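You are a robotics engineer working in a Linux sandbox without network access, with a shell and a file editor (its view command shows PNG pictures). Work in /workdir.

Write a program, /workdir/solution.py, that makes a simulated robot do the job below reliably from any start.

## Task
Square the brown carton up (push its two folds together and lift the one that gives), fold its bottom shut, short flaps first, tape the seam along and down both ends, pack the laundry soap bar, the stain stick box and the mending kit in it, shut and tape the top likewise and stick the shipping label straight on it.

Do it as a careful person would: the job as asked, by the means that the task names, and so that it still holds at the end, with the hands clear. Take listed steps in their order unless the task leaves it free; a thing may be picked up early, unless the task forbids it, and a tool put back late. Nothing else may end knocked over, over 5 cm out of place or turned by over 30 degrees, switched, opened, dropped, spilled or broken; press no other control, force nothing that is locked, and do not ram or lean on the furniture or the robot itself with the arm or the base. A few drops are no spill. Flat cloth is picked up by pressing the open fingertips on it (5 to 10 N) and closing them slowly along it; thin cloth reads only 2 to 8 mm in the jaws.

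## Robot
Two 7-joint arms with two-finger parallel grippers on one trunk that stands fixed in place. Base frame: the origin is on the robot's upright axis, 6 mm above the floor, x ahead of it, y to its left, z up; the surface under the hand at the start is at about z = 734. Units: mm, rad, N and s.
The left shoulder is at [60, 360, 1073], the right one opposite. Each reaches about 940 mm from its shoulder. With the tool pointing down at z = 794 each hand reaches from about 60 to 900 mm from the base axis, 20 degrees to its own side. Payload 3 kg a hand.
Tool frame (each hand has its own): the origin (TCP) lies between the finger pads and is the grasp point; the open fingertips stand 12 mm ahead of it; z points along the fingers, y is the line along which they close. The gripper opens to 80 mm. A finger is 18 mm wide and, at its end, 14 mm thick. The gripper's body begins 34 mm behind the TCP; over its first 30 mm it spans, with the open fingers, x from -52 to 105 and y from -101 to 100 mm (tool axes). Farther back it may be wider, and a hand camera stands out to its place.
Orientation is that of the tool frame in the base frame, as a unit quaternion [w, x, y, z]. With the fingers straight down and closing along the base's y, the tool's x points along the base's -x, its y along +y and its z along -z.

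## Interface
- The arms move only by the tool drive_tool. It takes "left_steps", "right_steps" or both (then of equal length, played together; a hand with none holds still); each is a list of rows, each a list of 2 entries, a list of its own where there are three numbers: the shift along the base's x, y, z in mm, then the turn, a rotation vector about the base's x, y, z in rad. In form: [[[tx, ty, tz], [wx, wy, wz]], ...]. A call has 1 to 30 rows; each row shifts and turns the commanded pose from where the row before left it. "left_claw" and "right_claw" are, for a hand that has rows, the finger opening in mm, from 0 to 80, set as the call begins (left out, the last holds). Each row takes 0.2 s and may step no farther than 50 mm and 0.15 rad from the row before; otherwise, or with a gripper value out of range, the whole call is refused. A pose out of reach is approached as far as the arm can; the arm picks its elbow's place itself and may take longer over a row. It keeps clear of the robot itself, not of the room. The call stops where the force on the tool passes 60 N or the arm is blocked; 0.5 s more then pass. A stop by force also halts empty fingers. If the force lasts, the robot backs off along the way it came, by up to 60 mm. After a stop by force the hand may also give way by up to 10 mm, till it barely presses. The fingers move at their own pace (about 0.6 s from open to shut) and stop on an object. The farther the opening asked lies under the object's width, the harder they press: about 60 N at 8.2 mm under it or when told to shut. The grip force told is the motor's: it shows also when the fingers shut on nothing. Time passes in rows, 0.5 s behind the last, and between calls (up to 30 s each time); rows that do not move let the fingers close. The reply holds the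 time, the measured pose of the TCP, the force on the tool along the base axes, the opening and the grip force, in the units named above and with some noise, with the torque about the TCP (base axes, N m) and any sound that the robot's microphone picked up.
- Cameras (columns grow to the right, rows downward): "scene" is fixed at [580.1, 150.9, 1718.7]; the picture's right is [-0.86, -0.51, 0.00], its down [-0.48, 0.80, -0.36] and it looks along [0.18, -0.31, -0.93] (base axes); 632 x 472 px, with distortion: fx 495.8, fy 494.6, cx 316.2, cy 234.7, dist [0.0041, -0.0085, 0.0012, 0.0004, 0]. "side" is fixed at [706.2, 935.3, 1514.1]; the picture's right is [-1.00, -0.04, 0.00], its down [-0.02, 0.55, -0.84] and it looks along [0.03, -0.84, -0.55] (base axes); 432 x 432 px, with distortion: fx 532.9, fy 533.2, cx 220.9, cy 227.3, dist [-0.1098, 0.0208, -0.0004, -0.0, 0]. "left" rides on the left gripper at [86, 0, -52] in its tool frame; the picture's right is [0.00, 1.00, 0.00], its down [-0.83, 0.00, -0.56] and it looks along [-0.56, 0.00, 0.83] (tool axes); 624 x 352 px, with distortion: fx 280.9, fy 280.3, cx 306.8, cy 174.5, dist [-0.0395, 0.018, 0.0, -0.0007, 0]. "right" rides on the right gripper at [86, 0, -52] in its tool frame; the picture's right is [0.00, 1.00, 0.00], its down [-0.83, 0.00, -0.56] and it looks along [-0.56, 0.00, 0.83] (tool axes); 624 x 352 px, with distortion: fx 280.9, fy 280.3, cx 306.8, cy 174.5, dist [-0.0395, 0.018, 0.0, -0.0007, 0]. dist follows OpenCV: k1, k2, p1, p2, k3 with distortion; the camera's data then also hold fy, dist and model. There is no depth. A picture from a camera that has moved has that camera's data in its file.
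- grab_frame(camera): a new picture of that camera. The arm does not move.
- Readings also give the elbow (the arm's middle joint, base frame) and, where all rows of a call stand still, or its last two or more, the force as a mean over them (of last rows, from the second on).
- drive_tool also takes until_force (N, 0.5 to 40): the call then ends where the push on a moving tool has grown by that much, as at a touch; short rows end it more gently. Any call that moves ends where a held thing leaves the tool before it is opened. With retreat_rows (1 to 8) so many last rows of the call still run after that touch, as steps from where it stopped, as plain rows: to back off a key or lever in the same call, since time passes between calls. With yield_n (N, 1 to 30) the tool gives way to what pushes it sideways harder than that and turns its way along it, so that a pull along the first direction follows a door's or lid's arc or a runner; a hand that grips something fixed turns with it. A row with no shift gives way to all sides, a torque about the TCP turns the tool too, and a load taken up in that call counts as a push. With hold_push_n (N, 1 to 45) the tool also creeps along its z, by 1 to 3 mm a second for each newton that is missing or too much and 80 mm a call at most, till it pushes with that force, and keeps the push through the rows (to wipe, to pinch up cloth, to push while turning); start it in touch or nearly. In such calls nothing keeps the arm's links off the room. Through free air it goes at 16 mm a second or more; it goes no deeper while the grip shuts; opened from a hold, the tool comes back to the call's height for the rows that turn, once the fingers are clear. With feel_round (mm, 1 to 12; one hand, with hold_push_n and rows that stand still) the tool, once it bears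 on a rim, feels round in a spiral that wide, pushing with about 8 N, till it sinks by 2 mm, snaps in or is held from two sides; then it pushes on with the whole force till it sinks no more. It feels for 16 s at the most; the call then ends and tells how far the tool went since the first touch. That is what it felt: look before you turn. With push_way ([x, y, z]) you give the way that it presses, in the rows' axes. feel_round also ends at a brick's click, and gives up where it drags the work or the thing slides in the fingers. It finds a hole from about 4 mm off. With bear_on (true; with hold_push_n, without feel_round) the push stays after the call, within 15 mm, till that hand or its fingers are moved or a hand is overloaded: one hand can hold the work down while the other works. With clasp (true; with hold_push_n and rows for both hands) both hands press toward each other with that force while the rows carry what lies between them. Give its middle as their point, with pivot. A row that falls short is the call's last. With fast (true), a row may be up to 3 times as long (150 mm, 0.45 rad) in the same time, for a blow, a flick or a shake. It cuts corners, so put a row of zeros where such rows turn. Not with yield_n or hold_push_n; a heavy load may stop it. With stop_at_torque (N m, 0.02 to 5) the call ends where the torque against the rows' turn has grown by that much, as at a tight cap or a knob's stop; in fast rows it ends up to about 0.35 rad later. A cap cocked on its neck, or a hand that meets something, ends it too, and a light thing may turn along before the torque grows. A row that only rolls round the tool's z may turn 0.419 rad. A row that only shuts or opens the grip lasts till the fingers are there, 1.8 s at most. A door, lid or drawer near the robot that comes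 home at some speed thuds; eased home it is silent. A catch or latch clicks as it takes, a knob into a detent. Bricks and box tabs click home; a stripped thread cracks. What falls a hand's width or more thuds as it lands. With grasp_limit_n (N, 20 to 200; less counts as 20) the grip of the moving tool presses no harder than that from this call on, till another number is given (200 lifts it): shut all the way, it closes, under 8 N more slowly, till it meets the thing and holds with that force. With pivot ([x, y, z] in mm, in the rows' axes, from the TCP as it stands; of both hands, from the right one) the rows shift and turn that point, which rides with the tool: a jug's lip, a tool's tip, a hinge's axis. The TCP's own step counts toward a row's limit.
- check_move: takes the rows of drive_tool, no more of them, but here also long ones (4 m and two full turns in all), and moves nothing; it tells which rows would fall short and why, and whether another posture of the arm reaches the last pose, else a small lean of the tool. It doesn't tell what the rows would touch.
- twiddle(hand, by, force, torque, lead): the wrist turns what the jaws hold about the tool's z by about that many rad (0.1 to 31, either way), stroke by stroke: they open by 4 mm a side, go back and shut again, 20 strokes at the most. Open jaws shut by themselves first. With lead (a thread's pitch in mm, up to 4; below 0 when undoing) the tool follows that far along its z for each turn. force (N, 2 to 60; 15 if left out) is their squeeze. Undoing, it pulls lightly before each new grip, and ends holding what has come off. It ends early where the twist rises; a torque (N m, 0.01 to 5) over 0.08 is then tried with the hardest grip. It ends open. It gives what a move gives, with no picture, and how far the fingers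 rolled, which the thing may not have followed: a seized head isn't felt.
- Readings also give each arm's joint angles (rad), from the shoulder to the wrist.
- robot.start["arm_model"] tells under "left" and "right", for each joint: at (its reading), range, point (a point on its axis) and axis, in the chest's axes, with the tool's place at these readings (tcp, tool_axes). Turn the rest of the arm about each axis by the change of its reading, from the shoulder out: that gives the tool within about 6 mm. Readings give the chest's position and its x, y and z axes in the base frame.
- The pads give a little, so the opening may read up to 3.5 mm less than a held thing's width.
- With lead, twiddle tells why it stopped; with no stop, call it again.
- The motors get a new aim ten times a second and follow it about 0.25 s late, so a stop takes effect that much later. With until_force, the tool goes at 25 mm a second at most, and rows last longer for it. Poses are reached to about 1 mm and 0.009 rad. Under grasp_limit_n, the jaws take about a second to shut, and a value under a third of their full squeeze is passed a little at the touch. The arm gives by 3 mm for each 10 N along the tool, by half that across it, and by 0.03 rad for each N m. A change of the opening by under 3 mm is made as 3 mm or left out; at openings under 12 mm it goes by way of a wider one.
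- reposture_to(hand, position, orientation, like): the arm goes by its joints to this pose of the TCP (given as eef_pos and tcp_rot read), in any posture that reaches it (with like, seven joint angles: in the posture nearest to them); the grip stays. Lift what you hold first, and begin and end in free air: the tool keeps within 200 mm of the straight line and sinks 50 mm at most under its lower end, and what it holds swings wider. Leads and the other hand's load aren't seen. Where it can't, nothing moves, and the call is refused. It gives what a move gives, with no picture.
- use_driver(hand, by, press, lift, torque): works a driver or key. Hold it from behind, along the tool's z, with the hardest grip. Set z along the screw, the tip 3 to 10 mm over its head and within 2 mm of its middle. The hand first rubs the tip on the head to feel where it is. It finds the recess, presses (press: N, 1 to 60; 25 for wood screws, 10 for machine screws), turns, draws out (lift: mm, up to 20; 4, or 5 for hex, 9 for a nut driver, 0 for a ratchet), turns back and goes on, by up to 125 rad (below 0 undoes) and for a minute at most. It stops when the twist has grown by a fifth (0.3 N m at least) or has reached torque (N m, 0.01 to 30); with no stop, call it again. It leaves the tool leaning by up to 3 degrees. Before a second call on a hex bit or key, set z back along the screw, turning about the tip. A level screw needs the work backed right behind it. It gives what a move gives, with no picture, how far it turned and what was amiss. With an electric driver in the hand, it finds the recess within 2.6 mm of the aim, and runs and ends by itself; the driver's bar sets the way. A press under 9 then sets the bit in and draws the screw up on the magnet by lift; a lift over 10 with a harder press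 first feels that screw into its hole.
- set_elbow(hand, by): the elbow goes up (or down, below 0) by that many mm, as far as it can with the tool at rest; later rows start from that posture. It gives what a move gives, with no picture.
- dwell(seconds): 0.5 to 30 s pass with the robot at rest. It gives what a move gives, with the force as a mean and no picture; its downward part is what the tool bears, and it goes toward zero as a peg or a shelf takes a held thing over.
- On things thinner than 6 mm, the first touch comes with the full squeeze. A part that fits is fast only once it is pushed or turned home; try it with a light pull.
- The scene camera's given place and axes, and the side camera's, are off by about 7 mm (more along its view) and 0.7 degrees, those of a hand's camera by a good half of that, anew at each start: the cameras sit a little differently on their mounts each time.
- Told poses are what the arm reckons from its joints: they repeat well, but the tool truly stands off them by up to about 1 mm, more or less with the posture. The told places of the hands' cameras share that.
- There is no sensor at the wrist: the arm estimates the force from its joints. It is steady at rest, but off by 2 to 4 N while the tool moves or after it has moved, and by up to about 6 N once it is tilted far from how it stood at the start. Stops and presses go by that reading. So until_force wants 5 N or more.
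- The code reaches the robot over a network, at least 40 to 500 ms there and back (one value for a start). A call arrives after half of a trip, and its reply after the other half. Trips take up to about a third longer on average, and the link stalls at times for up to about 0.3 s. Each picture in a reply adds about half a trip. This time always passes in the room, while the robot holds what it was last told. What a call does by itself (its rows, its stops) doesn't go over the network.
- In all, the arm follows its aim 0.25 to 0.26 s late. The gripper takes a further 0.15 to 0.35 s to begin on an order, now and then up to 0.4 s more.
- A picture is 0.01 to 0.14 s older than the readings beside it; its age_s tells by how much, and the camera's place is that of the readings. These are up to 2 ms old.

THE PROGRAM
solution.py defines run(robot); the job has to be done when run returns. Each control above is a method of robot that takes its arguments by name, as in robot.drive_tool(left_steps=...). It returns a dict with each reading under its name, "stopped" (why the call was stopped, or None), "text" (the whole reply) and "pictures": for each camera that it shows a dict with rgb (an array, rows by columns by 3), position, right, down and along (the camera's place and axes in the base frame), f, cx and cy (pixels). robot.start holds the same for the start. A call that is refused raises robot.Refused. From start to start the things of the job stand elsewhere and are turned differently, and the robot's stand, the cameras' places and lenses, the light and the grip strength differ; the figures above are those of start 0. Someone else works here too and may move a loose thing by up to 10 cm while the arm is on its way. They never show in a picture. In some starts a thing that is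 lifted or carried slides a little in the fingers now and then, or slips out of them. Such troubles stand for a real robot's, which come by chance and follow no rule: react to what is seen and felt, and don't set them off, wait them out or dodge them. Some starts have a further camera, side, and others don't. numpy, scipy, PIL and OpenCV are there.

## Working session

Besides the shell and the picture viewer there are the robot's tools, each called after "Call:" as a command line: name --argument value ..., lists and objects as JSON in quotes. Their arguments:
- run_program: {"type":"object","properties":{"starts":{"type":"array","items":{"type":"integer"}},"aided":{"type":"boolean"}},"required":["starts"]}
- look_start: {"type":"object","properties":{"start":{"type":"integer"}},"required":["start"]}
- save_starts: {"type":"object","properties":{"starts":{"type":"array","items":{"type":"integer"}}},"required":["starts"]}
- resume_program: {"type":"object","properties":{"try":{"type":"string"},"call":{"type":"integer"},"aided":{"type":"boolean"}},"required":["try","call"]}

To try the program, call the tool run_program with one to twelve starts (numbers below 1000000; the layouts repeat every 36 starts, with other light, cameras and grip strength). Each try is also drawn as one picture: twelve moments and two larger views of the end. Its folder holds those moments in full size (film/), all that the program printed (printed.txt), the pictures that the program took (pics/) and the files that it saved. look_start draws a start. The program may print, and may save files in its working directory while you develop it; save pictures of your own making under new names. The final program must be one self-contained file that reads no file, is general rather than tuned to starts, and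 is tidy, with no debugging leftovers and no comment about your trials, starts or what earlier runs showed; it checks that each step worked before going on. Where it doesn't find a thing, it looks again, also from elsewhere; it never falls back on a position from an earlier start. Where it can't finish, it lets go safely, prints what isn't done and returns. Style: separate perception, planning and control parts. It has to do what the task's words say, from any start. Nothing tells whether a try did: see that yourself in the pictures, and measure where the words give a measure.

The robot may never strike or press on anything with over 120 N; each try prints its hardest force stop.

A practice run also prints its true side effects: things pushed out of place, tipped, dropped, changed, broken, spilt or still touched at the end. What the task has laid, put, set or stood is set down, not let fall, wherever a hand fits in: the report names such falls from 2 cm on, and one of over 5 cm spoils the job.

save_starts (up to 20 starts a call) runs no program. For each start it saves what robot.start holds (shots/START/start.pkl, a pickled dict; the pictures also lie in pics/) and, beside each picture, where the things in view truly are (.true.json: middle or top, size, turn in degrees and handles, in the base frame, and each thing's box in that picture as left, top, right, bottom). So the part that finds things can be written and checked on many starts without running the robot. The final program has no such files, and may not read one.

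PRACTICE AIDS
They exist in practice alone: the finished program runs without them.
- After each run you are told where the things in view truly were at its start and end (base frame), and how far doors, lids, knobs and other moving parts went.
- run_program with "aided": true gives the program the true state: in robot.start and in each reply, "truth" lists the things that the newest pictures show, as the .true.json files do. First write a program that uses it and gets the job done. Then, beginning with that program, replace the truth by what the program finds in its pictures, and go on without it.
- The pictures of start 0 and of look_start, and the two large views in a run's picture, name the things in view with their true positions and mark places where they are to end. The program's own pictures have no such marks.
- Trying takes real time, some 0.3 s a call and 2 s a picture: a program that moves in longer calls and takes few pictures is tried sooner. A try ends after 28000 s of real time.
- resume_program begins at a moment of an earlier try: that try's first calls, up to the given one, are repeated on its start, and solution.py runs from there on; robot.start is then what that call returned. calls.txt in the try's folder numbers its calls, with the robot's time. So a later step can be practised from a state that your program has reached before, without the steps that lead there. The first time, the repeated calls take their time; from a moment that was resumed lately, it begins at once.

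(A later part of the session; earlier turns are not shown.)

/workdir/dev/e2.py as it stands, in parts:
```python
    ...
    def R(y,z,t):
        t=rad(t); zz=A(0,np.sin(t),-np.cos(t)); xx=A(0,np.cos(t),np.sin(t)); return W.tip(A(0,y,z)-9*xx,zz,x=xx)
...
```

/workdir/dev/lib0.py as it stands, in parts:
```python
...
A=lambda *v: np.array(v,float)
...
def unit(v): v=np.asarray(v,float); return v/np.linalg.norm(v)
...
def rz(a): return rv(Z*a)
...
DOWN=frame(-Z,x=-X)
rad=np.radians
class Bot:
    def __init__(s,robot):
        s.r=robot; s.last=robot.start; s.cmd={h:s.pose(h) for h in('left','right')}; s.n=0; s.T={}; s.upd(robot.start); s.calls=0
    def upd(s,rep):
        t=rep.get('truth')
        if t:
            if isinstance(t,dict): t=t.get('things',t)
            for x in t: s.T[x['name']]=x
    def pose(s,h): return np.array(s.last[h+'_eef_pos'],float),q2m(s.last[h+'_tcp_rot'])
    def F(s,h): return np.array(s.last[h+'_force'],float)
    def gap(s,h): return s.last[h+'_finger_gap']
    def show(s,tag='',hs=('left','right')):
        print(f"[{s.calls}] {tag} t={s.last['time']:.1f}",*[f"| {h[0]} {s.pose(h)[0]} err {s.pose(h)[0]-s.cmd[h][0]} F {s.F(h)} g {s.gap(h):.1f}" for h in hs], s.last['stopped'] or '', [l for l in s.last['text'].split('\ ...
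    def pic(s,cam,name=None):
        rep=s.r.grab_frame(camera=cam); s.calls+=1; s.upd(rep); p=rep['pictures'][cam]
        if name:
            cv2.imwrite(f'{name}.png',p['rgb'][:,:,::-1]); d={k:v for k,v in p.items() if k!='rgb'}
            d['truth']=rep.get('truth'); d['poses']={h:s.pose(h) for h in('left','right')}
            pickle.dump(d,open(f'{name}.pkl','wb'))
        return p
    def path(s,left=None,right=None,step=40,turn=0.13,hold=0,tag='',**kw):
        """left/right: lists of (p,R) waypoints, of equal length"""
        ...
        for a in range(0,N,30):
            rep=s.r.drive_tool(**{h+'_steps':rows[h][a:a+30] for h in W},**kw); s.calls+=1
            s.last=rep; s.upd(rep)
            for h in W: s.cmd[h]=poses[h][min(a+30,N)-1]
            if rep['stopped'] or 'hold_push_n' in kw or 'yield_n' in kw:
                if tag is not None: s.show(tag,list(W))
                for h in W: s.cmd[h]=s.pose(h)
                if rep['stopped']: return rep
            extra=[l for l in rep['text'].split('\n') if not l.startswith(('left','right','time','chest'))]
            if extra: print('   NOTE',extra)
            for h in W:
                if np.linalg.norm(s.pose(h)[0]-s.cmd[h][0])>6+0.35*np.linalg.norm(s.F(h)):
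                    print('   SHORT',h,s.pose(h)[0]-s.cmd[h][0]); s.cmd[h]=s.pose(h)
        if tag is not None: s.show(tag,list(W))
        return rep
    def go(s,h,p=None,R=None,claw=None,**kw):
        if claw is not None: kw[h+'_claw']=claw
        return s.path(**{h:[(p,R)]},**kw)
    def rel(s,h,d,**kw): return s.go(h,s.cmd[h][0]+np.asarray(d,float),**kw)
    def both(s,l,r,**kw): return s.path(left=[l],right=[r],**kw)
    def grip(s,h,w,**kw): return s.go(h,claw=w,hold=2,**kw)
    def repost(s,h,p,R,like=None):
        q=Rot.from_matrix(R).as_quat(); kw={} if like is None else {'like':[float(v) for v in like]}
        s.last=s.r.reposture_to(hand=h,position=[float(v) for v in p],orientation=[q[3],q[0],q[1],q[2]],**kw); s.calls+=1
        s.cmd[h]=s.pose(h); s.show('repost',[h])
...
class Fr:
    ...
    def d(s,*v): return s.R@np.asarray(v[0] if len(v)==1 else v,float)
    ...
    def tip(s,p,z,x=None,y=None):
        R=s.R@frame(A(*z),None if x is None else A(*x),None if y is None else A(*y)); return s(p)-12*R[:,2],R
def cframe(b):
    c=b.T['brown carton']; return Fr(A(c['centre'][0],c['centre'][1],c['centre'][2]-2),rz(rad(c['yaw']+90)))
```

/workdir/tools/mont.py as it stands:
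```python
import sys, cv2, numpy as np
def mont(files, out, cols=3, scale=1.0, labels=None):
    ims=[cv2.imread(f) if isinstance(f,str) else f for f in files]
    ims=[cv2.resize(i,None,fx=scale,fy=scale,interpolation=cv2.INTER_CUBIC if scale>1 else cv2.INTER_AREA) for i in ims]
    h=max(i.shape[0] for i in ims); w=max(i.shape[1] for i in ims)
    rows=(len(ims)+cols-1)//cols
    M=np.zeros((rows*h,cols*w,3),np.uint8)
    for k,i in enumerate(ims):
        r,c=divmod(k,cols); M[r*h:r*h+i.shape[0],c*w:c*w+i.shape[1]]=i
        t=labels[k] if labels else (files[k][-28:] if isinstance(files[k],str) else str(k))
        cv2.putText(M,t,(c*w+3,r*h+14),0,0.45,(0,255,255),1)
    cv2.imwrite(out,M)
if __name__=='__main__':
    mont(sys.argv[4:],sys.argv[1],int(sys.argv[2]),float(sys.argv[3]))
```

Call:
run_program --starts '[2]' --aided true

```text
start 2: the program ran to its end; ended at 53 s after 26 calls; force stops 0; side effects: none; picture: runs/007_start2/film.png
truly, at the start (base frame, mm): brown carton middle [602.0, -132.0, 735.0], turned -84.0 degrees; laundry soap bar middle [576.0, 73.0, 750.0], turned 175.0 degrees; brown carton inside top [557.0, -137.0, 821.0], turned -84.0 degrees; stain stick box middle [439.0, 116.0, 751.0], turned -74.0 degrees; mending kit middle [608.0, 188.0, 747.0], turned -167.0 degrees; shipping label middle [728.0, 148.0, 808.0], turned -100.0 degrees; brown carton back wall middle [618.0, -301.0, 744.0], turned to 178.0 degrees (shut 90.0, open 0.0); brown carton back top flap middle [712.0, -292.0, 744.0], turned to 0.0 degrees (shut 90.0, open 0.0); brown carton right wall middle [622.0, -336.0, 738.0], turned to 2.0 degrees (shut 90.0, open 0.0); brown carton back bottom flap middle [525.0, -310.0, 744.0],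 turned to 0.0 degrees (shut 90.0, open 0.0); brown carton right top flap middle [711.0, -327.0, 738.0], turned to -0.0 degrees (shut 90.0, open 0.0); brown carton right bottom flap middle [532.0, -345.0, 738.0], turned to -0.0 degrees (shut 90.0, open 0.0); brown carton left wall middle [598.0, -97.0, 741.0], turned to 2.0 degrees (shut 90.0, open 0.0); brown carton front top flap middle [695.0, -123.0, 735.0], turned to 0.0 degrees (shut 90.0, open 0.0); brown carton left top flap middle [688.0, -88.0, 741.0], turned to 0.0 degrees (shut 90.0, open 0.0); brown carton front bottom flap middle [508.0, -141.0, 735.0], turned to 0.0 degrees (shut 90.0, open 0.0)
truly, at the end (base frame, mm): brown carton middle [599.0, -129.0, 735.0], turned -84.0 degrees; laundry soap bar middle [574.0, 93.0, 750.0], turned 177.0 degrees; brown carton inside top [554.0, -134.0, 821.0], turned -84.0 degrees; stain stick box middle [439.0, 116.0, 751.0], turned -74.0 degrees; mending kit middle [608.0, 188.0, 747.0], turned -167.0 degrees; shipping label middle [728.0, 148.0, 808.0], turned -100.0 degrees; brown carton back wall middle [615.0, -290.0, 789.0], turned to 162.6 degrees (shut 90.0, open 0.0); brown carton back top flap middle [708.0, -281.0, 789.0], turned to 0.0 degrees (shut 90.0, open 0.0); brown carton back bottom flap middle [522.0, -300.0, 789.0], turned to 0.0 degrees (shut 90.0, open 0.0); brown carton right wall middle [619.0, -330.0, 760.0], turned to 17.4 degrees (shut 90.0, open 0.0); brown carton right top flap middle [709.0, -321.0, 760.0], turned to -0.0 degrees (shut 90.0, open 0.0); brown carton right bottom flap middle [530.0, -339.0, 760.0], turned to -0.0 degrees (shut 90.0, open 0.0); label feeder middle [754.0, 144.0, 770.0], turned -100.0 degrees; brown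 carton left wall middle [595.0, -90.0, 764.0], turned to 17.4 degrees (shut 90.0, open 0.0); brown carton front top flap middle [692.0, -120.0, 735.0], turned to 0.1 degrees (shut 90.0, open 0.0); brown carton front bottom flap middle [505.0, -139.0, 735.0], turned to 0.1 degrees (shut 90.0, open 0.0)
truly, parts that move: brown carton back wall turns from 90 (shut) to 0 (open) degrees: 178 at the start, 104.7 to 178 on the way, 162.6 at the end; brown carton back top flap turns from 90 (shut) to 0 (open) degrees: 0 at the start, 0 to 0 on the way, 0 at the end; brown carton right wall turns from 90 (shut) to 0 (open) degrees: 2 at the start, 2 to 65.2 on the way, 17.4 at the end; brown carton back bottom flap turns from 90 (shut) to 0 (open) degrees: 0 at the start, 0 to 0 on the way, 0 at the end; brown carton right top flap turns from 90 (shut) to 0 (open) degrees: -0 at the start, -0 to -0 on the way, -0 at the end; brown carton right bottom flap turns from 90 (shut) to 0 (open) degrees: -0 at the start, -0 to -0 on the way, -0 at the end; brown carton left wall turns from 90 (shut) to 0 (open) degrees: 2 at the start, 2 to 75.3 on the way, 17.4 at the end; brown carton front top flap turns from 90 (shut) to 0 (open) degrees: 0 at the start, 0 to 0.1 on the way, 0.1 at the end
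0 lbf=0 rbf=-0 btf=0 ftf=0 ltf=0 rtf=-0 bw=132 lw=48 rw=48
[10] 60 t=20.7 | l [589.3  -1.7 763.3] err [ 1.2 -1.7 16.1] F [-3.8 -4.8 30.4] g 45.0 | r [ 625.6 -353.9  888.6] err [ 0.5 -2.4  1.8] F [-0.6 -4.3  3.4] g 45.0  
      [600.0, -136.0, 746.0] -84.0 6 bbf=0 fbf=0 lbf=0 rbf=-0 btf=0 ftf=0 ltf=0 rtf=-0 bw=115 lw=65 rw=65
[13] 70 t=22.8 | l [589.4  -1.7 763.3] err [ 1.3 -1.7 16.1] F [-3.6 -4.9 30.3] g 45.0 | r [ 622.8 -327.7  901.2] err [ 0.5 -2.3  2.7] F [-1.1 -3.8  5.8] g 45.0  
      [600.0, -136.0, 746.0] -84.0 6 bbf=0 fbf=0 lbf=0 rbf=-0 btf=0 ftf=0 ltf=0 rtf=-0 bw=105 lw=75 rw=65
   SHORT left [ 4.5  2.6 16.2]
[14]  t=24.2 | l [591.8  10.5 763.4] err [0. 0. 0.] F [-0.9 -1.2 29.7] g 45.0  
      [600.0, -136.0, 746.0] -84.0 6 bbf=0 fbf=0 lbf=0 rbf=-0 btf=0 ftf=0 ltf=0 rtf=-0 bw=108 lw=72 rw=65
   SHORT left [ -3.5  -1.4 -15.9]
[15]  t=26.7 | l [586.2  29.  777.5] err [0. 0. 0.] F [-0.2 -0.9 -2.1] g 45.0  
      [600.0, -136.0, 746.0] -84.0 6 bbf=0 fbf=0 lbf=0 rbf=-0 btf=0 ftf=0 ltf=0 rtf=-0 bw=163 lw=17 rw=65
[16]  t=28.3 | l [574.9 127.8 926.7] err [-0.8 -0.7 -0.8] F [-0.1 -1.5 -2.4] g 45.0  
      [600.0, -136.0, 746.0] -84.0 6 bbf=0 fbf=0 lbf=0 rbf=-0 btf=0 ftf=0 ltf=0 rtf=-0 bw=163 lw=17 rw=65
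[18]  t=30.1 | r [ 619.7 -297.4  905.2] err [ 0.3 -0.  -0.1] F [-0.6  0.9  0.4] g 45.0  
      [600.0, -136.0, 746.0] -84.0 6 bbf=0 fbf=0 lbf=0 rbf=-0 btf=0 ftf=0 ltf=0 rtf=-0 bw=163 lw=17 rw=17
[19]  t=31.9 | r [ 616.6 -268.6  907.1] err [ 0.3 -0.3  0. ] F [-0.1 -0.3  0.2] g 45.0  
      [600.0, -136.0, 746.0] -84.0 6 bbf=0 fbf=0 lbf=0 rbf=-0 btf=0 ftf=0 ltf=0 rtf=-0 bw=163 lw=17 rw=17
[20]  t=33.6 | r [ 613.5 -239.6  902.5] err [ 0.2 -0.5 -1.2] F [-1.6  0.   2.8] g 45.0  
      [600.0, -136.0, 746.0] -84.0 6 bbf=0 fbf=0 lbf=0 rbf=-0 btf=0 ftf=0 ltf=0 rtf=-0 bw=163 lw=17 rw=17
[21]  t=35.5 | r [ 611.1 -210.7  894.5] err [ 0.8 -0.1 -0.7] F [-0.7 -0.2  3. ] g 45.0  
      [600.0, -136.0, 746.0] -84.0 6 bbf=0 fbf=0 lbf=0 rbf=-0 btf=0 ftf=0 ltf=0 rtf=-0 bw=163 lw=17 rw=17
[22]  t=37.2 | r [ 608.2 -183.9  881.9] err [ 0.8 -0.2  0.1] F [-0.8  0.8  2.7] g 45.0  
      [600.0, -136.0, 746.0] -84.0 6 bbf=0 fbf=0 lbf=0 rbf=-0 btf=0 ftf=0 ltf=0 rtf=-0 bw=163 lw=17 rw=17
[24]  t=42.5 | r [ 619.4 -283.4  932.7] err [ 1.5 -0.2  0.9] F [-1.1  1.7  1.1] g 45.0  
      [600.0, -136.0, 746.0] -84.0 6 bbf=0 fbf=0 lbf=0 rbf=-0 btf=0 ftf=0 ltf=0 rtf=-0 bw=163 lw=17 rw=17
      [600.0, -136.0, 746.0] -84.0 6 bbf=0 fbf=0 lbf=0 rbf=-0 btf=0 ftf=0 ltf=0 rtf=-0 bw=163 lw=17 rw=17
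```

```bash
cd /workdir; cat > last <<'E'
#!/bin/bash
ls -d /workdir/runs/* | sort -V | tail -${1:-1} | head -1
E
chmod +x last; cd $(./last); cut -c1-200 printed.txt | tail -n +5; python3 ../../tools/mont.py ../../v/a.png 4 1 s?.png
```

```text
[5] 15 t=9.7 | l [590.2  -2.3 746.2] err [ 1.2  5.8 -0.8] F [-1.1 10.8 -0.5] g 45.0 | r [ 633.5 -426.7  787.8] err [ 1.  -4.5  0.9] F [  0.5 -10.5   1.2] g 45.0  
      [600.0, -132.0, 735.0] -84.0 0 bbf=0 fbf=0 lbf=0 rbf=-0 btf=0 ftf=0 ltf=0 rtf=-0 bw=165 lw=15 rw=15
[6] 30 t=12.1 | l [588.4   0.9 747.3] err [ 0.   3.1 -0.3] F [-1.3  2.5 -1.4] g 45.0 | r [ 631.6 -412.5  827.7] err [ 0.3 -1.7  0.7] F [-1.6 -4.4  1. ] g 45.0  
      [599.0, -131.0, 738.0] -84.0 0 bbf=0 fbf=0 lbf=0 rbf=-0 btf=0 ftf=0 ltf=0 rtf=-0 bw=153 lw=27 rw=27
[7] 45 t=14.4 | l [589.5  -0.7 756.9] err [ 1.3 -0.2  9.4] F [-0.3 -3.9 16.4] g 45.0 | r [ 629.  -386.9  861.8] err [ 0.4 -1.5  0.8] F [-1.6 -3.2  3.3] g 45.0  
      [600.0, -134.0, 742.0] -84.0 4 bbf=0 fbf=0 lbf=0 rbf=-0 btf=0 ftf=0 ltf=0 rtf=-0 bw=132 lw=48 rw=48
[8] 35 t=16.4 | l [588.9   0.3 747.6] err [ 0.6  1.8 -0.1] F [-0.5  1.7 -0.9] g 45.0 | r [ 631.1 -404.   839.5] err [ 0.6 -0.6  0.4] F [-2.3 -1.4  3.2] g 45.0  
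      [599.0, -132.0, 737.0] -84.0 1 bbf=0 fbf=0 lbf=0 rbf=-0 btf=0 ftf=0 ltf=0 rtf=-0 bw=145 lw=35 rw=35
[9] 45 t=18.3 | l [589.   -1.5 757. ] err [ 0.8 -1.   9.5] F [-0.2 -4.7 15.5] g 45.0 | r [ 629.2 -387.6  861.9] err [ 0.6 -2.2  0.9] F [-1.2 -5.   2.8] g 45.0  
      [600.0, -135.0, 742.0] -84.0 4 bbf=0 fbf=0 lbf=0 rbf=-0 btf=0 ftf=0 ltf=0 rtf=-0 bw=132 lw=48 rw=48
[10] 60 t=20.7 | l [589.3  -1.7 763.3] err [ 1.2 -1.7 16.1] F [-3.8 -4.8 30.4] g 45.0 | r [ 625.6 -353.9  888.6] err [ 0.5 -2.4  1.8] F [-0.6 -4.3  3.4] g 45.0  
      [600.0, -136.0, 746.0] -84.0 6 bbf=0 fbf=0 lbf=0 rbf=-0 btf=0 ftf=0 ltf=0 rtf=-0 bw=115 lw=65 rw=65
[13] 70 t=22.8 | l [589.4  -1.7 763.3] err [ 1.3 -1.7 16.1] F [-3.6 -4.9 30.3] g 45.0 | r [ 622.8 -327.7  901.2] err [ 0.5 -2.3  2.7] F [-1.1 -3.8  5.8] g 45.0  
      [600.0, -136.0, 746.0] -84.0 6 bbf=0 fbf=0 lbf=0 rbf=-0 btf=0 ftf=0 ltf=0 rtf=-0 bw=105 lw=75 rw=65
   SHORT left [ 4.5  2.6 16.2]
[14]  t=24.2 | l [591.8  10.5 763.4] err [0. 0. 0.] F [-0.9 -1.2 29.7] g 45.0  
      [600.0, -136.0, 746.0] -84.0 6 bbf=0 fbf=0 lbf=0 rbf=-0 btf=0 ftf=0 ltf=0 rtf=-0 bw=108 lw=72 rw=65
   SHORT left [ -3.5  -1.4 -15.9]
[15]  t=26.7 | l [586.2  29.  777.5] err [0. 0. 0.] F [-0.2 -0.9 -2.1] g 45.0  
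      [600.0, -136.0, 746.0] -84.0 6 bbf=0 fbf=0 lbf=0 rbf=-0 btf=0 ftf=0 ltf=0 rtf=-0 bw=163 lw=17 rw=65
[16]  t=28.3 | l [574.9 127.8 926.7] err [-0.8 -0.7 -0.8] F [-0.1 -1.5 -2.4] g 45.0  
      [600.0, -136.0, 746.0] -84.0 6 bbf=0 fbf=0 lbf=0 rbf=-0 btf=0 ftf=0 ltf=0 rtf=-0 bw=163 lw=17 rw=65
[18]  t=30.1 | r [ 619.7 -297.4  905.2] err [ 0.3 -0.  -0.1] F [-0.6  0.9  0.4] g 45.0  
      [600.0, -136.0, 746.0] -84.0 6 bbf=0 fbf=0 lbf=0 rbf=-0 btf=0 ftf=0 ltf=0 rtf=-0 bw=163 lw=17 rw=17
[19]  t=31.9 | r [ 616.6 -268.6  907.1] err [ 0.3 -0.3  0. ] F [-0.1 -0.3  0.2] g 45.0  
      [600.0, -136.0, 746.0] -84.0 6 bbf=0 fbf=0 lbf=0 rbf=-0 btf=0 ftf=0 ltf=0 rtf=-0 bw=163 lw=17 rw=17
[20]  t=33.6 | r [ 613.5 -239.6  902.5] err [ 0.2 -0.5 -1.2] F [-1.6  0.   2.8] g 45.0  
      [600.0, -136.0, 746.0] -84.0 6 bbf=0 fbf=0 lbf=0 rbf=-0 btf=0 ftf=0 ltf=0 rtf=-0 bw=163 lw=17 rw=17
[21]  t=35.5 | r [ 611.1 -210.7  894.5] err [ 0.8 -0.1 -0.7] F [-0.7 -0.2  3. ] g 45.0  
      [600.0, -136.0, 746.0] -84.0 6 bbf=0 fbf=0 lbf=0 rbf=-0 btf=0 ftf=0 ltf=0 rtf=-0 bw=163 lw=17 rw=17
[22]  t=37.2 | r [ 608.2 -183.9  881.9] err [ 0.8 -0.2  0.1] F [-0.8  0.8  2.7] g 45.0  
      [600.0, -136.0, 746.0] -84.0 6 bbf=0 fbf=0 lbf=0 rbf=-0 btf=0 ftf=0 ltf=0 rtf=-0 bw=163 lw=17 rw=17
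[24]  t=42.5 | r [ 619.4 -283.4  932.7] err [ 1.5 -0.2  0.9] F [-1.1  1.7  1.1] g 45.0  
      [600.0, -136.0, 746.0] -84.0 6 bbf=0 fbf=0 lbf=0 rbf=-0 btf=0 ftf=0 ltf=0 rtf=-0 bw=163 lw=17 rw=17
      [600.0, -136.0, 746.0] -84.0 6 bbf=0 fbf=0 lbf=0 rbf=-0 btf=0 ftf=0 ltf=0 rtf=-0 bw=163 lw=17 rw=17
```

```bash
cd /workdir/dev; cat > ../tools/ortho.py <<'E'
import sys; sys.path.insert(0,'/workdir/dev')
from lib0 import *
def load(f):
    c=pickle.load(open(f+'.pkl','rb')); c['bgr']=cv2.imread(f+'.png'); c['rgb']=c['bgr'][:,:,::-1]; return c
def ortho(c,o,ex,ey,xr,yr,s=3,grid=20):
    xs=np.arange(xr[0],xr[1],1/s); ys=np.arange(yr[0],yr[1],1/s)
    P=o+xs[None,:,None]*ex+ys[:,None,None]*ey
    Q=(P-c['position'])@np.c_[c['right'],c['down'],c['along']]
    x=Q[...,0]/Q[...,2]; y=Q[...,1]/Q[...,2]; r=x*x+y*y; k1,k2,p1,p2,_=c['dist']; g=1+k1*r+k2*r*r
    u=c['f']*(x*g+2*p1*x*y+p2*(r+2*x*x))+c['cx']; v=c['fy']*(y*g+p1*(r+2*y*y)+2*p2*x*y)+c['cy']
    im=cv2.remap(np.ascontiguousarray(c['rgb'][:,:,::-1]),u.astype('f4'),v.astype('f4'),cv2.INTER_CUBIC)
    if grid:
        g=im.copy()
        for x in range(int(np.ceil(xr[0]/grid))*grid,xr[1],grid):
            cv2.line(g,(int((x-xr[0])*s),0),(int((x-xr[0])*s),9999),(0,255,255) if x else (0,0,255),1)
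        for y in range(int(np.ceil(yr[0]/grid))*grid,yr[1],grid):
            cv2.line(g,(0,int((y-yr[0])*s)),(9999,int((y-yr[0])*s)),(0,255,255) if y else (0,0,255),1)
        im=cv2.addWeighted(im,.7,g,.3,0)
        for x in range(int(np.ceil(xr[0]/grid))*grid,xr[1],grid): cv2.putText(im,str(x),(int((x-xr[0])*s)+1,10),0,.35,(0,0,255))
        for y in range(int(np.ceil(yr[0]/grid))*grid,yr[1],grid): cv2.putText(im,str(y),(0,int((y-yr[0])*s)-1),0,.35,(0,0,255))
    return im
E
python3 - <<'E'
import sys; sys.path.insert(0,'/workdir/tools')
from ortho import *
c=load('../runs/004_start11/hand0'); p,R=c['poses']['right']
a=ortho(c,p,R[:,0],R[:,2],(-80,130),(-200,30))
c=load('../runs/004_start11/hand2'); p,R=c['poses']['right']
b=ortho(c,p,R[:,1],R[:,2],(-125,125),(-200,30))
cv2.imwrite('../v/a.png',np.hstack([a,b])); print((c['position']-p)@R)
E
```

```text
[-280.5    3.2  -57.5]
```

View /workdir/v/a.png

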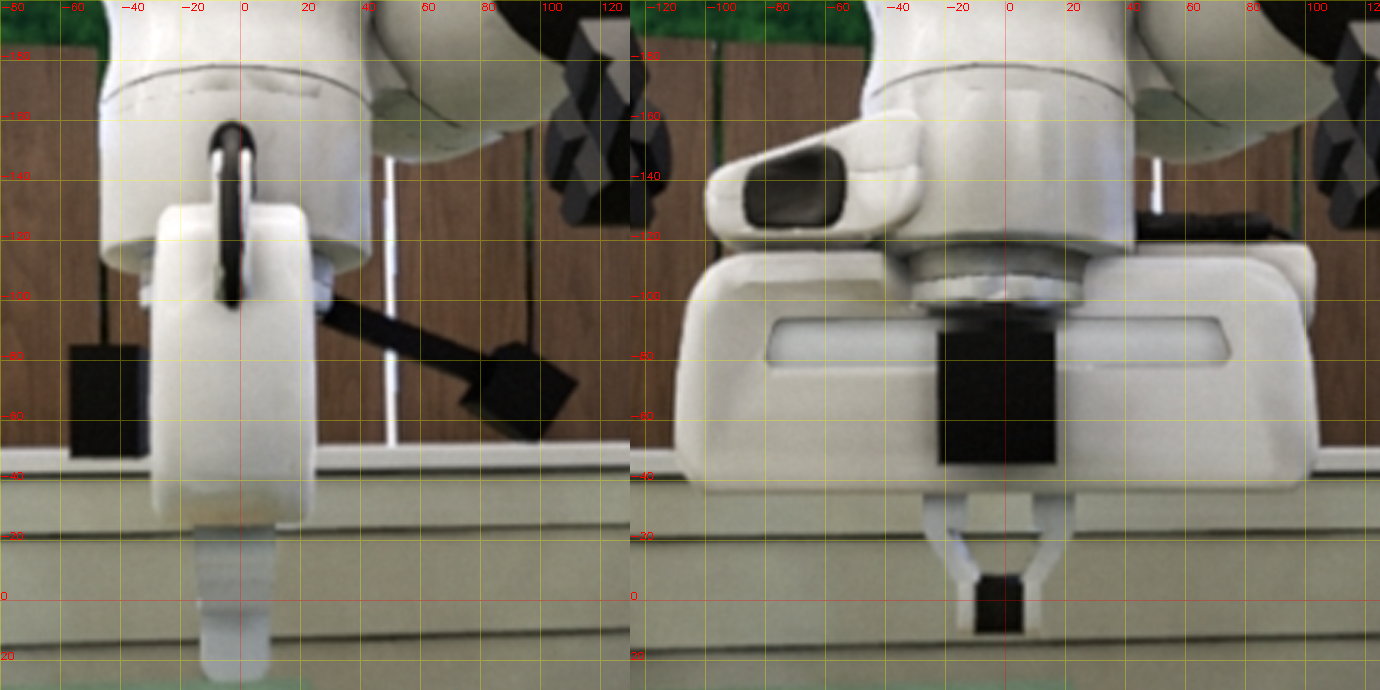

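```bash
cd /workdir; cat >> dev/lib0.py <<'E'
import builtins
_log=[None]
def print(*a,**k):
    if _log[0] is None: return builtins.print(*a,**k)
    builtins.print(*a,file=_log[0],flush=True)
def logto(): _log[0]=open('log.txt','w')
def angles(b):
    o={}
    T={t['name']:t for t in b.fresh}
    for n,t in T.items():
        if 'now' in t: o[''.join(w[0] for w in n.split()[2:4])]=t['now']
    c=T.get('brown carton')
    print('     ',*((c['centre'],c['yaw'],c['tilt']) if c else ()),' '.join(f'{k}={o[k]:.0f}' for k in sorted(o,key=lambda k:k[1:]+k[0]) if abs(o[k])>1.5))
def move_good(b,name,to,h='left'):
    t=b.T[name]; a=(t['yaw']+90)%180-90; R=rz(rad(a))@DOWN; p=A(*t['centre']); p[2]=t['foot_top_z'][0]+20
    b.path(**{h:[(p+Z*100,R),(p,R)],h+'_claw':80},tag=None); b.grip(h,0,grasp_limit_n=20,tag=None)
    q=A(to[0],to[1],p[2]+1)
    b.path(**{h:[(p+Z*100,R),(q+Z*100,DOWN),(q,DOWN)]},tag=None); b.grip(h,80,tag=None); b.rel(h,Z*120,tag=None)
E
python3 - <<'E'
s=open('/workdir/dev/lib0.py').read()
s=s.replace("            for x in t: s.T[x['name']]=x\n","            for x in t: s.T[x['name']]=x\n            s.fresh=t\n")
s=s.replace("""f"| {h[0]} {s.pose(h)[0]} err {s.pose(h)[0]-s.cmd[h][0]} F {s.F(h)} g {s.gap(h):.1f}" for h in hs], s.last['stopped'] or '', [l for l in s.last['text'].split('\\n') if 'sound' in l.lower()] or '')""","""f"|{h[0]} {fm(s.pose(h)[0],0)} e {fm(s.pose(h)[0]-s.cmd[h][0])} F {fm(s.F(h))} g{s.gap(h):.0f}" for h in hs], (s.last['stopped'] or '')[:60])""")
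s=s.replace("rad=np.radians\n","rad=np.radians\ndef fm(v,n=1): return ','.join(f'{x:.{n}f}' for x in v)\n")
s=s.replace("6+0.35*","6+0.6*")
open('/workdir/dev/lib0.py','w').write(s)
E
cat > dev/e2.py <<'E'
def run(robot):
    logto(); b=Bot(robot); W=cframe(b); angles(b)
    move_good(b,'mending kit',(620,380)); move_good(b,'stain stick box',(450,420)); move_good(b,'laundry soap bar',(480,330))
    def L(y,z,t):
        t=rad(t); zz=A(0,-np.sin(t),-np.cos(t)); xx=A(0,-np.cos(t),np.sin(t)); return W.tip(A(0,y,z)-9*xx,zz,x=xx)
    def R(y,z,t):
        t=rad(t); zz=A(0,np.sin(t),-np.cos(t)); xx=A(0,np.cos(t),np.sin(t)); return W.tip(A(0,y,z)-9*xx,zz,x=xx)
    b.both(L(127,120,8),R(-297,120,15),left_claw=45,right_claw=45)
    tl,zl,tr,zr=(8,3,15,8)
    b.both(L(127,15,tl),R(-297,20,tr),tag=None)
    b.both(L(127,zl,tl),R(-297,zr,tr),step=5)
    b.both(L(110,zl,tl),R(-280,zr,tr),step=3)
    def st(a,c):
        t=np.clip(a-25,8,56); a=rad(a); d=unit(A(240+170*np.cos(a),170*np.sin(a)))
        return L(120-c+3*np.sin(a)**4,1+17*np.sin(rad(t))-(2*np.sin(rad(t-8))),t),R(-120-170*np.cos(a)-4*np.sin(a)+c*d[0],2+170*np.sin(a)-c*d[1]*.7,15)
    def arc(a0,a1,c0,c1):
        n=int(abs(a1-a0)/2.5)+2
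        P=[st(a,c) for a,c in zip(np.linspace(a0,a1,n)[1:],np.linspace(c0,c1,n)[1:])]
        b.path(left=[p[0] for p in P],right=[p[1] for p in P],hold=2,tag=str(a1)); angles(b)
    arc(2,15,10,6); arc(15,30,6,2); arc(30,60,2,2);  arc(60,86,2,2); b.pic('side','s1'); angles(b)
    b.go('right',*R(-124,160,0),step=5); angles(b)
    b.go('right',*R(-124,178-49-4,0),step=5); angles(b)
    b.rel('left',W.d(0,20,30),step=4); angles(b)
    b.go('left',W(-150,150,330),rz(-1)@DOWN); angles(b)
    b.pic('left','s2')
    def palm(a,dz): a=rad(a); return R(-124-170*np.cos(a),8+170*np.sin(a)-49+dz,0)
    def parc(a0,a1,dz):
        b.path(right=[palm(a,dz) for a in np.linspace(a0,a1,8)[1:]],hold=2,tag=str(a1)); angles(b)
    for a in (90,100,110,120,130,140): parc(a,a+10,-4 if a<110 else -2)
    b.pic('left','s3')
    for a in (150,140,130,120,110,100): parc(a,a-10,0)
    b.rel('right',W.d(0,-50,100),step=5); angles(b)
    b.r.dwell(seconds=20);b.pic('left','s4'); angles(b)
E
./mk dev/e2.py
```

```text
(no output)
```

Call:
run_program --starts '[2]' --aided true

```text
start 2: the program ran to its end; ended at 122 s after 45 calls; force stops 1, the hardest at 66 N; side effects: pc kit broken; picture: runs/008_start2/film.png
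truly, at the start (base frame, mm): brown carton middle [602.0, -132.0, 735.0], turned -84.0 degrees; laundry soap bar middle [576.0, 73.0, 750.0], turned 175.0 degrees; brown carton inside top [557.0, -137.0, 821.0], turned -84.0 degrees; stain stick box middle [439.0, 116.0, 751.0], turned -74.0 degrees; mending kit middle [608.0, 188.0, 747.0], turned -167.0 degrees; shipping label middle [728.0, 148.0, 808.0], turned -100.0 degrees; brown carton back wall middle [618.0, -301.0, 744.0], turned to 178.0 degrees (shut 90.0, open 0.0); brown carton back top flap middle [712.0, -292.0, 744.0], turned to 0.0 degrees (shut 90.0, open 0.0); brown carton right wall middle [622.0, -336.0, 738.0], turned to 2.0 degrees (shut 90.0, open 0.0); brown carton back bottom flap middle [525.0, -310.0, 744.0], turned to 0.0 degrees (shut 90.0, open 0.0); brown carton right top flap middle [711.0, -327.0, 738.0], turned to -0.0 degrees (shut 90.0, open 0.0); brown carton right bottom flap middle [532.0, -345.0, 738.0], turned to -0.0 degrees (shut 90.0, open 0.0); brown carton left wall middle [598.0, -97.0, 741.0], turned to 2.0 degrees (shut 90.0, open 0.0); brown carton front top flap middle [695.0, -123.0, 735.0], turned to 0.0 degrees (shut 90.0, open 0.0); brown carton left top flap middle [688.0, -88.0, 741.0], turned to 0.0 degrees (shut 90.0, open 0.0); brown carton front bottom flap middle [508.0, -141.0, 735.0], turned to 0.0 degrees (shut 90.0, open 0.0)
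truly, at the end (base frame, mm): brown carton middle [338.0, -13.0, 735.0], turned -22.0 degrees; laundry soap bar middle [480.0, 331.0, 750.0], turned 180.0 degrees; brown carton inside top [321.0, -55.0, 821.0], turned -22.0 degrees; stain stick box middle [451.0, 420.0, 751.0], turned 0.0 degrees; mending kit middle [621.0, 380.0, 747.0], turned -180.0 degrees; shipping label middle [728.0, 148.0, 808.0], turned -100.0 degrees; brown carton right bottom flap middle [491.0, -173.0, 760.0], turned to 0.0 degrees (shut 90.0, open 0.0); brown carton back top flap middle [523.0, 13.0, 790.0], turned to -0.9 degrees (shut 90.0, open 0.0); brown carton back bottom flap middle [453.0, -161.0, 790.0], turned to 0.1 degrees (shut 90.0, open 0.0); brown carton back wall middle [488.0, -74.0, 790.0], turned to 162.5 degrees (shut 90.0, open 0.0); blue tape gun middle [752.0, -485.0, 762.0], turned 3.0 degrees; brown carton right wall middle [525.0, -89.0, 760.0], turned to 17.5 degrees (shut 90.0, open 0.0); brown carton right top flap middle [558.0, -6.0, 760.0], turned to 0.0 degrees (shut 90.0, open 0.0); brown carton left top flap middle [335.0, 85.0, 764.0], turned to 0.4 degrees (shut 90.0, open 0.0); brown carton left wall middle [301.0, 1.0, 764.0], turned to 17.5 degrees (shut 90.0, open 0.0); brown carton front top flap middle [373.0, 74.0, 735.0], turned to 0.4 degrees (shut 90.0, open 0.0)
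truly, parts that move: brown carton back wall turns from 90 (shut) to 0 (open) degrees: 178 at the start, 88.2 to 178 on the way, 162.5 at the end; brown carton back top flap turns from 90 (shut) to 0 (open) degrees: 0 at the start, -0.9 to 0 on the way, -0.9 at the end; brown carton right wall turns from 90 (shut) to 0 (open) degrees: 2 at the start, 2 to 91.8 on the way, 17.5 at the end; brown carton back bottom flap turns from 90 (shut) to 0 (open) degrees: 0 at the start, 0 to 0.1 on the way, 0.1 at the end; brown carton right top flap turns from 90 (shut) to 0 (open) degrees: -0 at the start, -0 to -0 on the way, 0 at the end; brown carton right bottom flap turns from 90 (shut) to 0 (open) degrees: -0 at the start, -0 to -0 on the way, 0 at the end; brown carton left wall turns from 90 (shut) to 0 (open) degrees: 2 at the start, 2 to 91.8 on the way, 17.5 at the end; brown carton front top flap turns from 90 (shut) to 0 (open) degrees: 0 at the start, 0 to 0.5 on the way, 0.4 at the end
```

```bash
cd /workdir; cd $(./last); tail -n +5 log.txt; python3 ../../tools/mont.py ../../v/a.png 2 1 s?.png
```

```text
[19]  t=45.8 |l 591,-3,746 e 1.8,9.4,-0.3 F -2.3,17.9,0.0 g44 |r 634,-432,752 e 1.1,-10.0,1.8 F 1.7,-17.8,-0.2 g45 
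[20] 15 t=48.0 |l 590,-2,746 e 0.5,5.6,-1.0 F -0.8,8.5,-1.5 g44 |r 633,-426,789 e 0.9,-4.8,1.1 F -1.1,-8.2,0.5 g45 
      [600.0, -132.0, 735.0] -84.0 0 bw=165 lw=15 rw=15
[21] 30 t=50.4 |l 589,-2,746 e 0.1,2.4,-0.9 F -0.5,3.8,-1.9 g44 |r 632,-412,829 e 1.0,-2.4,0.4 F -0.1,-4.7,1.5 g45 
      [600.0, -132.0, 737.0] -84.0 1 bw=153 lw=27 rw=27
[22] 60 t=53.9 |l 589,3,748 e 0.8,1.7,0.4 F -2.2,1.9,-1.3 g44 |r 625,-349,891 e 0.5,-0.1,0.1 F -0.2,-3.0,2.4 g45 
      [600.0, -131.0, 739.0] -84.0 2 bw=119 lw=61 rw=61
[23] 86 t=57.1 |l 588,5,749 e 0.5,1.8,3.5 F -2.6,3.5,6.6 g44 |r 618,-277,916 e 0.2,-0.0,2.4 F -1.7,-3.4,8.5 g45 
      [600.0, -129.0, 742.0] -84.0 3 bw=92 lw=88 rw=88
      [600.0, -129.0, 742.0] -84.0 3 bw=92 lw=88 rw=88
[25]  t=58.5 |r 618,-264,918 e 1.9,0.8,13.2 F -6.1,-5.4,27.2 g45 
      [600.0, -129.0, 742.0] -84.0 3 bw=89 lw=91 rw=91
[26]  t=60.1 |r 620,-262,918 e 3.8,2.4,48.4 F -0.4,-1.0,4.1 g45 stopped in row 5 (right hand): the force on the tool passed 
      [601.0, -129.0, 742.0] -84.0 3 bw=88 lw=92 rw=92
   NOTE ['stops so far: 1, the hardest at 66 N']
[27]  t=62.6 |l 588,25,778 e 1.9,2.3,2.6 F -2.8,0.3,-1.8 g44 
      [600.0, -107.0, 757.0] -84.0 10 bw=90 lw=90 rw=90
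   NOTE ['heard: thud', 'stops so far: 1, the hardest at 66 N']
[28]  t=67.6 |l 438,3,1067 e 1.1,1.8,3.8 F -1.3,0.9,-2.5 g44 
      [456.0, -80.0, 735.0] -45.0 0 bw=125 lw=55 rw=55
   NOTE ['stops so far: 1, the hardest at 66 N']
[30] 100 t=70.2 |r 613,-236,866 e 0.4,-1.3,-1.9 F -1.4,-3.5,1.1 g45 
      [431.0, -48.0, 735.0] -45.0 0 bw=138 lw=42 rw=42
   NOTE ['stops so far: 1, the hardest at 66 N']
[31] 110 t=72.5 |r 611,-208,858 e 0.8,-1.5,-1.6 F 0.0,-1.3,2.1 g45 
      [416.0, -33.0, 735.0] -42.0 0 bw=142 lw=38 rw=38
   NOTE ['stops so far: 1, the hardest at 66 N']
[32] 120 t=74.9 |r 607,-181,848 e 0.2,-1.2,-1.7 F -1.5,-1.4,2.0 g45 
      [399.0, -23.0, 735.0] -38.0 0 bw=146 lw=34 rw=34
   NOTE ['stops so far: 1, the hardest at 66 N']
[33] 130 t=77.2 |r 605,-157,830 e 0.2,-1.4,-2.0 F -0.1,-2.1,2.3 g45 
      [376.0, -15.0, 735.0] -33.0 0 bw=153 lw=27 rw=27
   NOTE ['stops so far: 1, the hardest at 66 N']
[34] 140 t=79.6 |r 603,-136,810 e 0.3,-1.1,-1.6 F -1.2,-0.2,4.0 g45 
      [355.0, -13.0, 735.0] -27.0 0 bw=160 lw=20 rw=20
   NOTE ['stops so far: 1, the hardest at 66 N']
[35] 150 t=82.0 |r 601,-119,785 e 0.4,-1.0,-1.7 F -1.3,-3.5,4.2 g45 
      [337.0, -14.0, 741.0] -22.0 3 bw=167 lw=13 rw=13
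   NOTE ['stops so far: 1, the hardest at 66 N']
[37] 140 t=84.4 |r 603,-137,811 e 0.7,-1.8,-2.1 F 0.4,0.5,0.2 g45 
      [338.0, -13.0, 735.0] -22.0 0 bw=162 rw=18
   NOTE ['stops so far: 1, the hardest at 66 N']
[38] 130 t=86.8 |r 605,-157,832 e 0.1,-1.7,-2.0 F -0.7,1.8,-0.7 g45 
      [338.0, -13.0, 735.0] -22.0 0 bw=162 lw=18 rw=18
   NOTE ['stops so far: 1, the hardest at 66 N']
[39] 120 t=89.1 |r 608,-181,849 e 0.6,-1.6,-2.2 F -1.7,1.8,2.6 g45 
      [338.0, -13.0, 735.0] -22.0 0 bw=162 lw=18 rw=18
   NOTE ['stops so far: 1, the hardest at 66 N']
[40] 110 t=91.5 |r 611,-208,862 e 0.8,-1.4,-1.5 F -2.6,-0.8,1.6 g45 
      [338.0, -13.0, 735.0] -22.0 0 bw=162 lw=18 rw=18
   NOTE ['stops so far: 1, the hardest at 66 N']
[41] 100 t=93.8 |r 614,-236,870 e 0.8,-1.6,-1.7 F -1.4,0.3,1.4 g45 
      [338.0, -13.0, 735.0] -22.0 0 bw=162 lw=18 rw=18
   NOTE ['stops so far: 1, the hardest at 66 N']
[42] 90 t=96.2 |r 616,-266,873 e 0.4,-1.3,-1.2 F -0.5,1.9,2.3 g45 
      [338.0, -13.0, 735.0] -22.0 0 bw=162 lw=18 rw=18
   NOTE ['stops so far: 1, the hardest at 66 N']
[43]  t=101.4 |r 620,-316,972 e -0.7,-2.2,-2.0 F -0.9,0.2,0.0 g45 
      [338.0, -13.0, 735.0] -22.0 0 bw=162 lw=18 rw=18
      [338.0, -13.0, 735.0] -22.0 0 bw=162 lw=18 rw=18
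```

```bash
cd /workdir; sed -i "s/'time','chest'))/'time','chest','stops so'))/" dev/lib0.py; cat > dev/sq.py <<'E'
def LL(W,y,z,t,x=0):
    t=rad(t); zz=A(0,-np.sin(t),-np.cos(t)); xx=A(0,-np.cos(t),np.sin(t)); return W.tip(A(x,y,z)-9*xx,zz,x=xx)
def RR(W,y,z,t,x=0):
    t=rad(t); zz=A(0,np.sin(t),-np.cos(t)); xx=A(0,np.cos(t),np.sin(t)); return W.tip(A(x,y,z)-9*xx,zz,x=xx)
def st(W,a,c):
    t=np.clip(a-25,8,56); a=rad(a); d=unit(A(240+170*np.cos(a),170*np.sin(a)))
    return LL(W,120-c+3*np.sin(a)**4,1+17*np.sin(rad(t))-(2*np.sin(rad(t-8))),t),RR(W,-120-170*np.cos(a)-4*np.sin(a)+c*d[0],2+170*np.sin(a)-c*d[1]*.7,15)
def arc(b,W,a0,a1,c0,c1):
    n=int(abs(a1-a0)/2.5)+2
    P=[st(W,a,c) for a,c in zip(np.linspace(a0,a1,n)[1:],np.linspace(c0,c1,n)[1:])]
    b.path(left=[p[0] for p in P],right=[p[1] for p in P],hold=2,tag=str(a1)); angles(b)
E
cat > dev/e3.py <<'E'
def run(robot):
    logto(); b=Bot(robot); W=Fr(A(602,-132,733),rz(rad(6))); angles(b)
    b.cmd['left'],b.cmd['right']=st(W,60,2)
    arc(b,W,60,88,2,2)
    b.rel('right',-Z*3); angles(b)
    b.rel('left',W.d(0,10,0),step=2); angles(b)
    b.rel('left',W.d(0,60,250)); angles(b)
    W=cframe(b)
    top=lambda a,dz: W.tip((0,60-170*np.cos(rad(a)),8+170*np.sin(rad(a))+dz),(0,0,-1),x=(-1,0,0))
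    b.go('left',*top(90,60)); b.go('left',*top(90,-4),step=10,hold=2); angles(b)
    b.rel('right',W.d(0,-40,80),step=10); angles(b)
    b.go('right',*W.tip((-230,-60,300),(.5,0,-1),x=(-1,0,0))); b.pic('right','s0'); angles(b)
    for a in (100,110,120,130,140):
        b.path(left=[top(t,-3 if a<115 else -1) for t in np.linspace(a-10,a,6)[1:]],hold=2); angles(b)
        if np.linalg.norm(b.F('left'))>25: break
    b.pic('right','s1')
    for a in range(a-10,60,-10):
        b.path(left=[top(t,-3 if a<115 else -1) for t in np.linspace(a+10,a,6)[1:]],hold=2); angles(b)
    b.pic('right','s2')
    b.rel('left',Z*80,step=5); b.pic('right','s3'); angles(b)
E
./mk dev/sq.py dev/e3.py
```

```text
(no output)
```

Call:
resume_program --try "runs/008_start2" --call 22 --aided true

```text
start 2: the program ran to its end; ended at 101 s after 25 calls; force stops 0; side effects: pc kit broken; picture: runs/009_start2/film.png
truly, at the start (base frame, mm): brown carton middle [602.0, -132.0, 735.0], turned -84.0 degrees; laundry soap bar middle [576.0, 73.0, 750.0], turned 175.0 degrees; brown carton inside top [557.0, -137.0, 821.0], turned -84.0 degrees; stain stick box middle [439.0, 116.0, 751.0], turned -74.0 degrees; mending kit middle [608.0, 188.0, 747.0], turned -167.0 degrees; shipping label middle [728.0, 148.0, 808.0], turned -100.0 degrees; brown carton back wall middle [618.0, -301.0, 744.0], turned to 178.0 degrees (shut 90.0, open 0.0); brown carton back top flap middle [712.0, -292.0, 744.0], turned to 0.0 degrees (shut 90.0, open 0.0); brown carton right wall middle [622.0, -336.0, 738.0], turned to 2.0 degrees (shut 90.0, open 0.0); brown carton back bottom flap middle [525.0, -310.0, 744.0], turned to 0.0 degrees (shut 90.0, open 0.0); brown carton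 right top flap middle [711.0, -327.0, 738.0], turned to -0.0 degrees (shut 90.0, open 0.0); brown carton right bottom flap middle [532.0, -345.0, 738.0], turned to -0.0 degrees (shut 90.0, open 0.0); brown carton left wall middle [598.0, -97.0, 741.0], turned to 2.0 degrees (shut 90.0, open 0.0); brown carton front top flap middle [695.0, -123.0, 735.0], turned to 0.0 degrees (shut 90.0, open 0.0); brown carton left top flap middle [688.0, -88.0, 741.0], turned to 0.0 degrees (shut 90.0, open 0.0); brown carton front bottom flap middle [508.0, -141.0, 735.0], turned to 0.0 degrees (shut 90.0, open 0.0)
truly, at the end (base frame, mm): brown carton middle [586.0, -35.0, 735.0], turned -89.0 degrees; laundry soap bar middle [480.0, 331.0, 750.0], turned 180.0 degrees; brown carton inside top [541.0, -36.0, 821.0], turned -89.0 degrees; stain stick box middle [451.0, 420.0, 751.0], turned 0.0 degrees; mending kit middle [621.0, 380.0, 747.0], turned -180.0 degrees; shipping label middle [728.0, 148.0, 808.0], turned -100.0 degrees; brown carton back wall middle [590.0, -184.0, 819.0], turned to 151.8 degrees (shut 90.0, open 0.0); brown carton left wall middle [585.0, 11.0, 778.0], turned to 28.2 degrees (shut 90.0, open 0.0); brown carton back top flap middle [684.0, -182.0, 819.0], turned to 0.1 degrees (shut 90.0, open 0.0); brown carton back bottom flap middle [496.0, -187.0, 819.0], turned to 0.1 degrees (shut 90.0, open 0.0); brown carton left top flap middle [675.0, 13.0, 777.0], turned to 1.4 degrees (shut 90.0, open 0.0); brown carton left bottom flap middle [495.0, 9.0, 778.0], turned to 0.0 degrees (shut 90.0, open 0.0); brown carton front top flap middle [680.0, -32.0, 735.0], turned to 0.0 degrees (shut 90.0, open 0.0); brown carton right wall middle [591.0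, -230.0, 775.0], turned to 28.2 degrees (shut 90.0, open 0.0); brown carton front bottom flap middle [492.0, -37.0, 735.0], turned to 0.0 degrees (shut 90.0, open 0.0); brown carton right top flap middle [681.0, -228.0, 775.0], turned to -0.0 degrees (shut 90.0, open 0.0)
truly, parts that move: brown carton back wall turns from 90 (shut) to 0 (open) degrees: 178 at the start, 90.3 to 178 on the way, 151.8 at the end; brown carton back top flap turns from 90 (shut) to 0 (open) degrees: 0 at the start, 0 to 0.1 on the way, 0.1 at the end; brown carton right wall turns from 90 (shut) to 0 (open) degrees: 2 at the start, 2 to 89.7 on the way, 28.2 at the end; brown carton back bottom flap turns from 90 (shut) to 0 (open) degrees: 0 at the start, 0 to 0.1 on the way, 0.1 at the end; brown carton right top flap turns from 90 (shut) to 0 (open) degrees: -0 at the start, -0 to -0 on the way, -0 at the end; brown carton right bottom flap turns from 90 (shut) to 0 (open) degrees: -0 at the start, -0 to -0 on the way, -0 at the end; brown carton left wall turns from 90 (shut) to 0 (open) degrees: 2 at the start, 2 to 89.7 on the way, 28.2 at the end; brown carton front top flap turns from 90 (shut) to 0 (open) degrees: 0 at the start, 0 to 0 on the way, 0 at the end
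```

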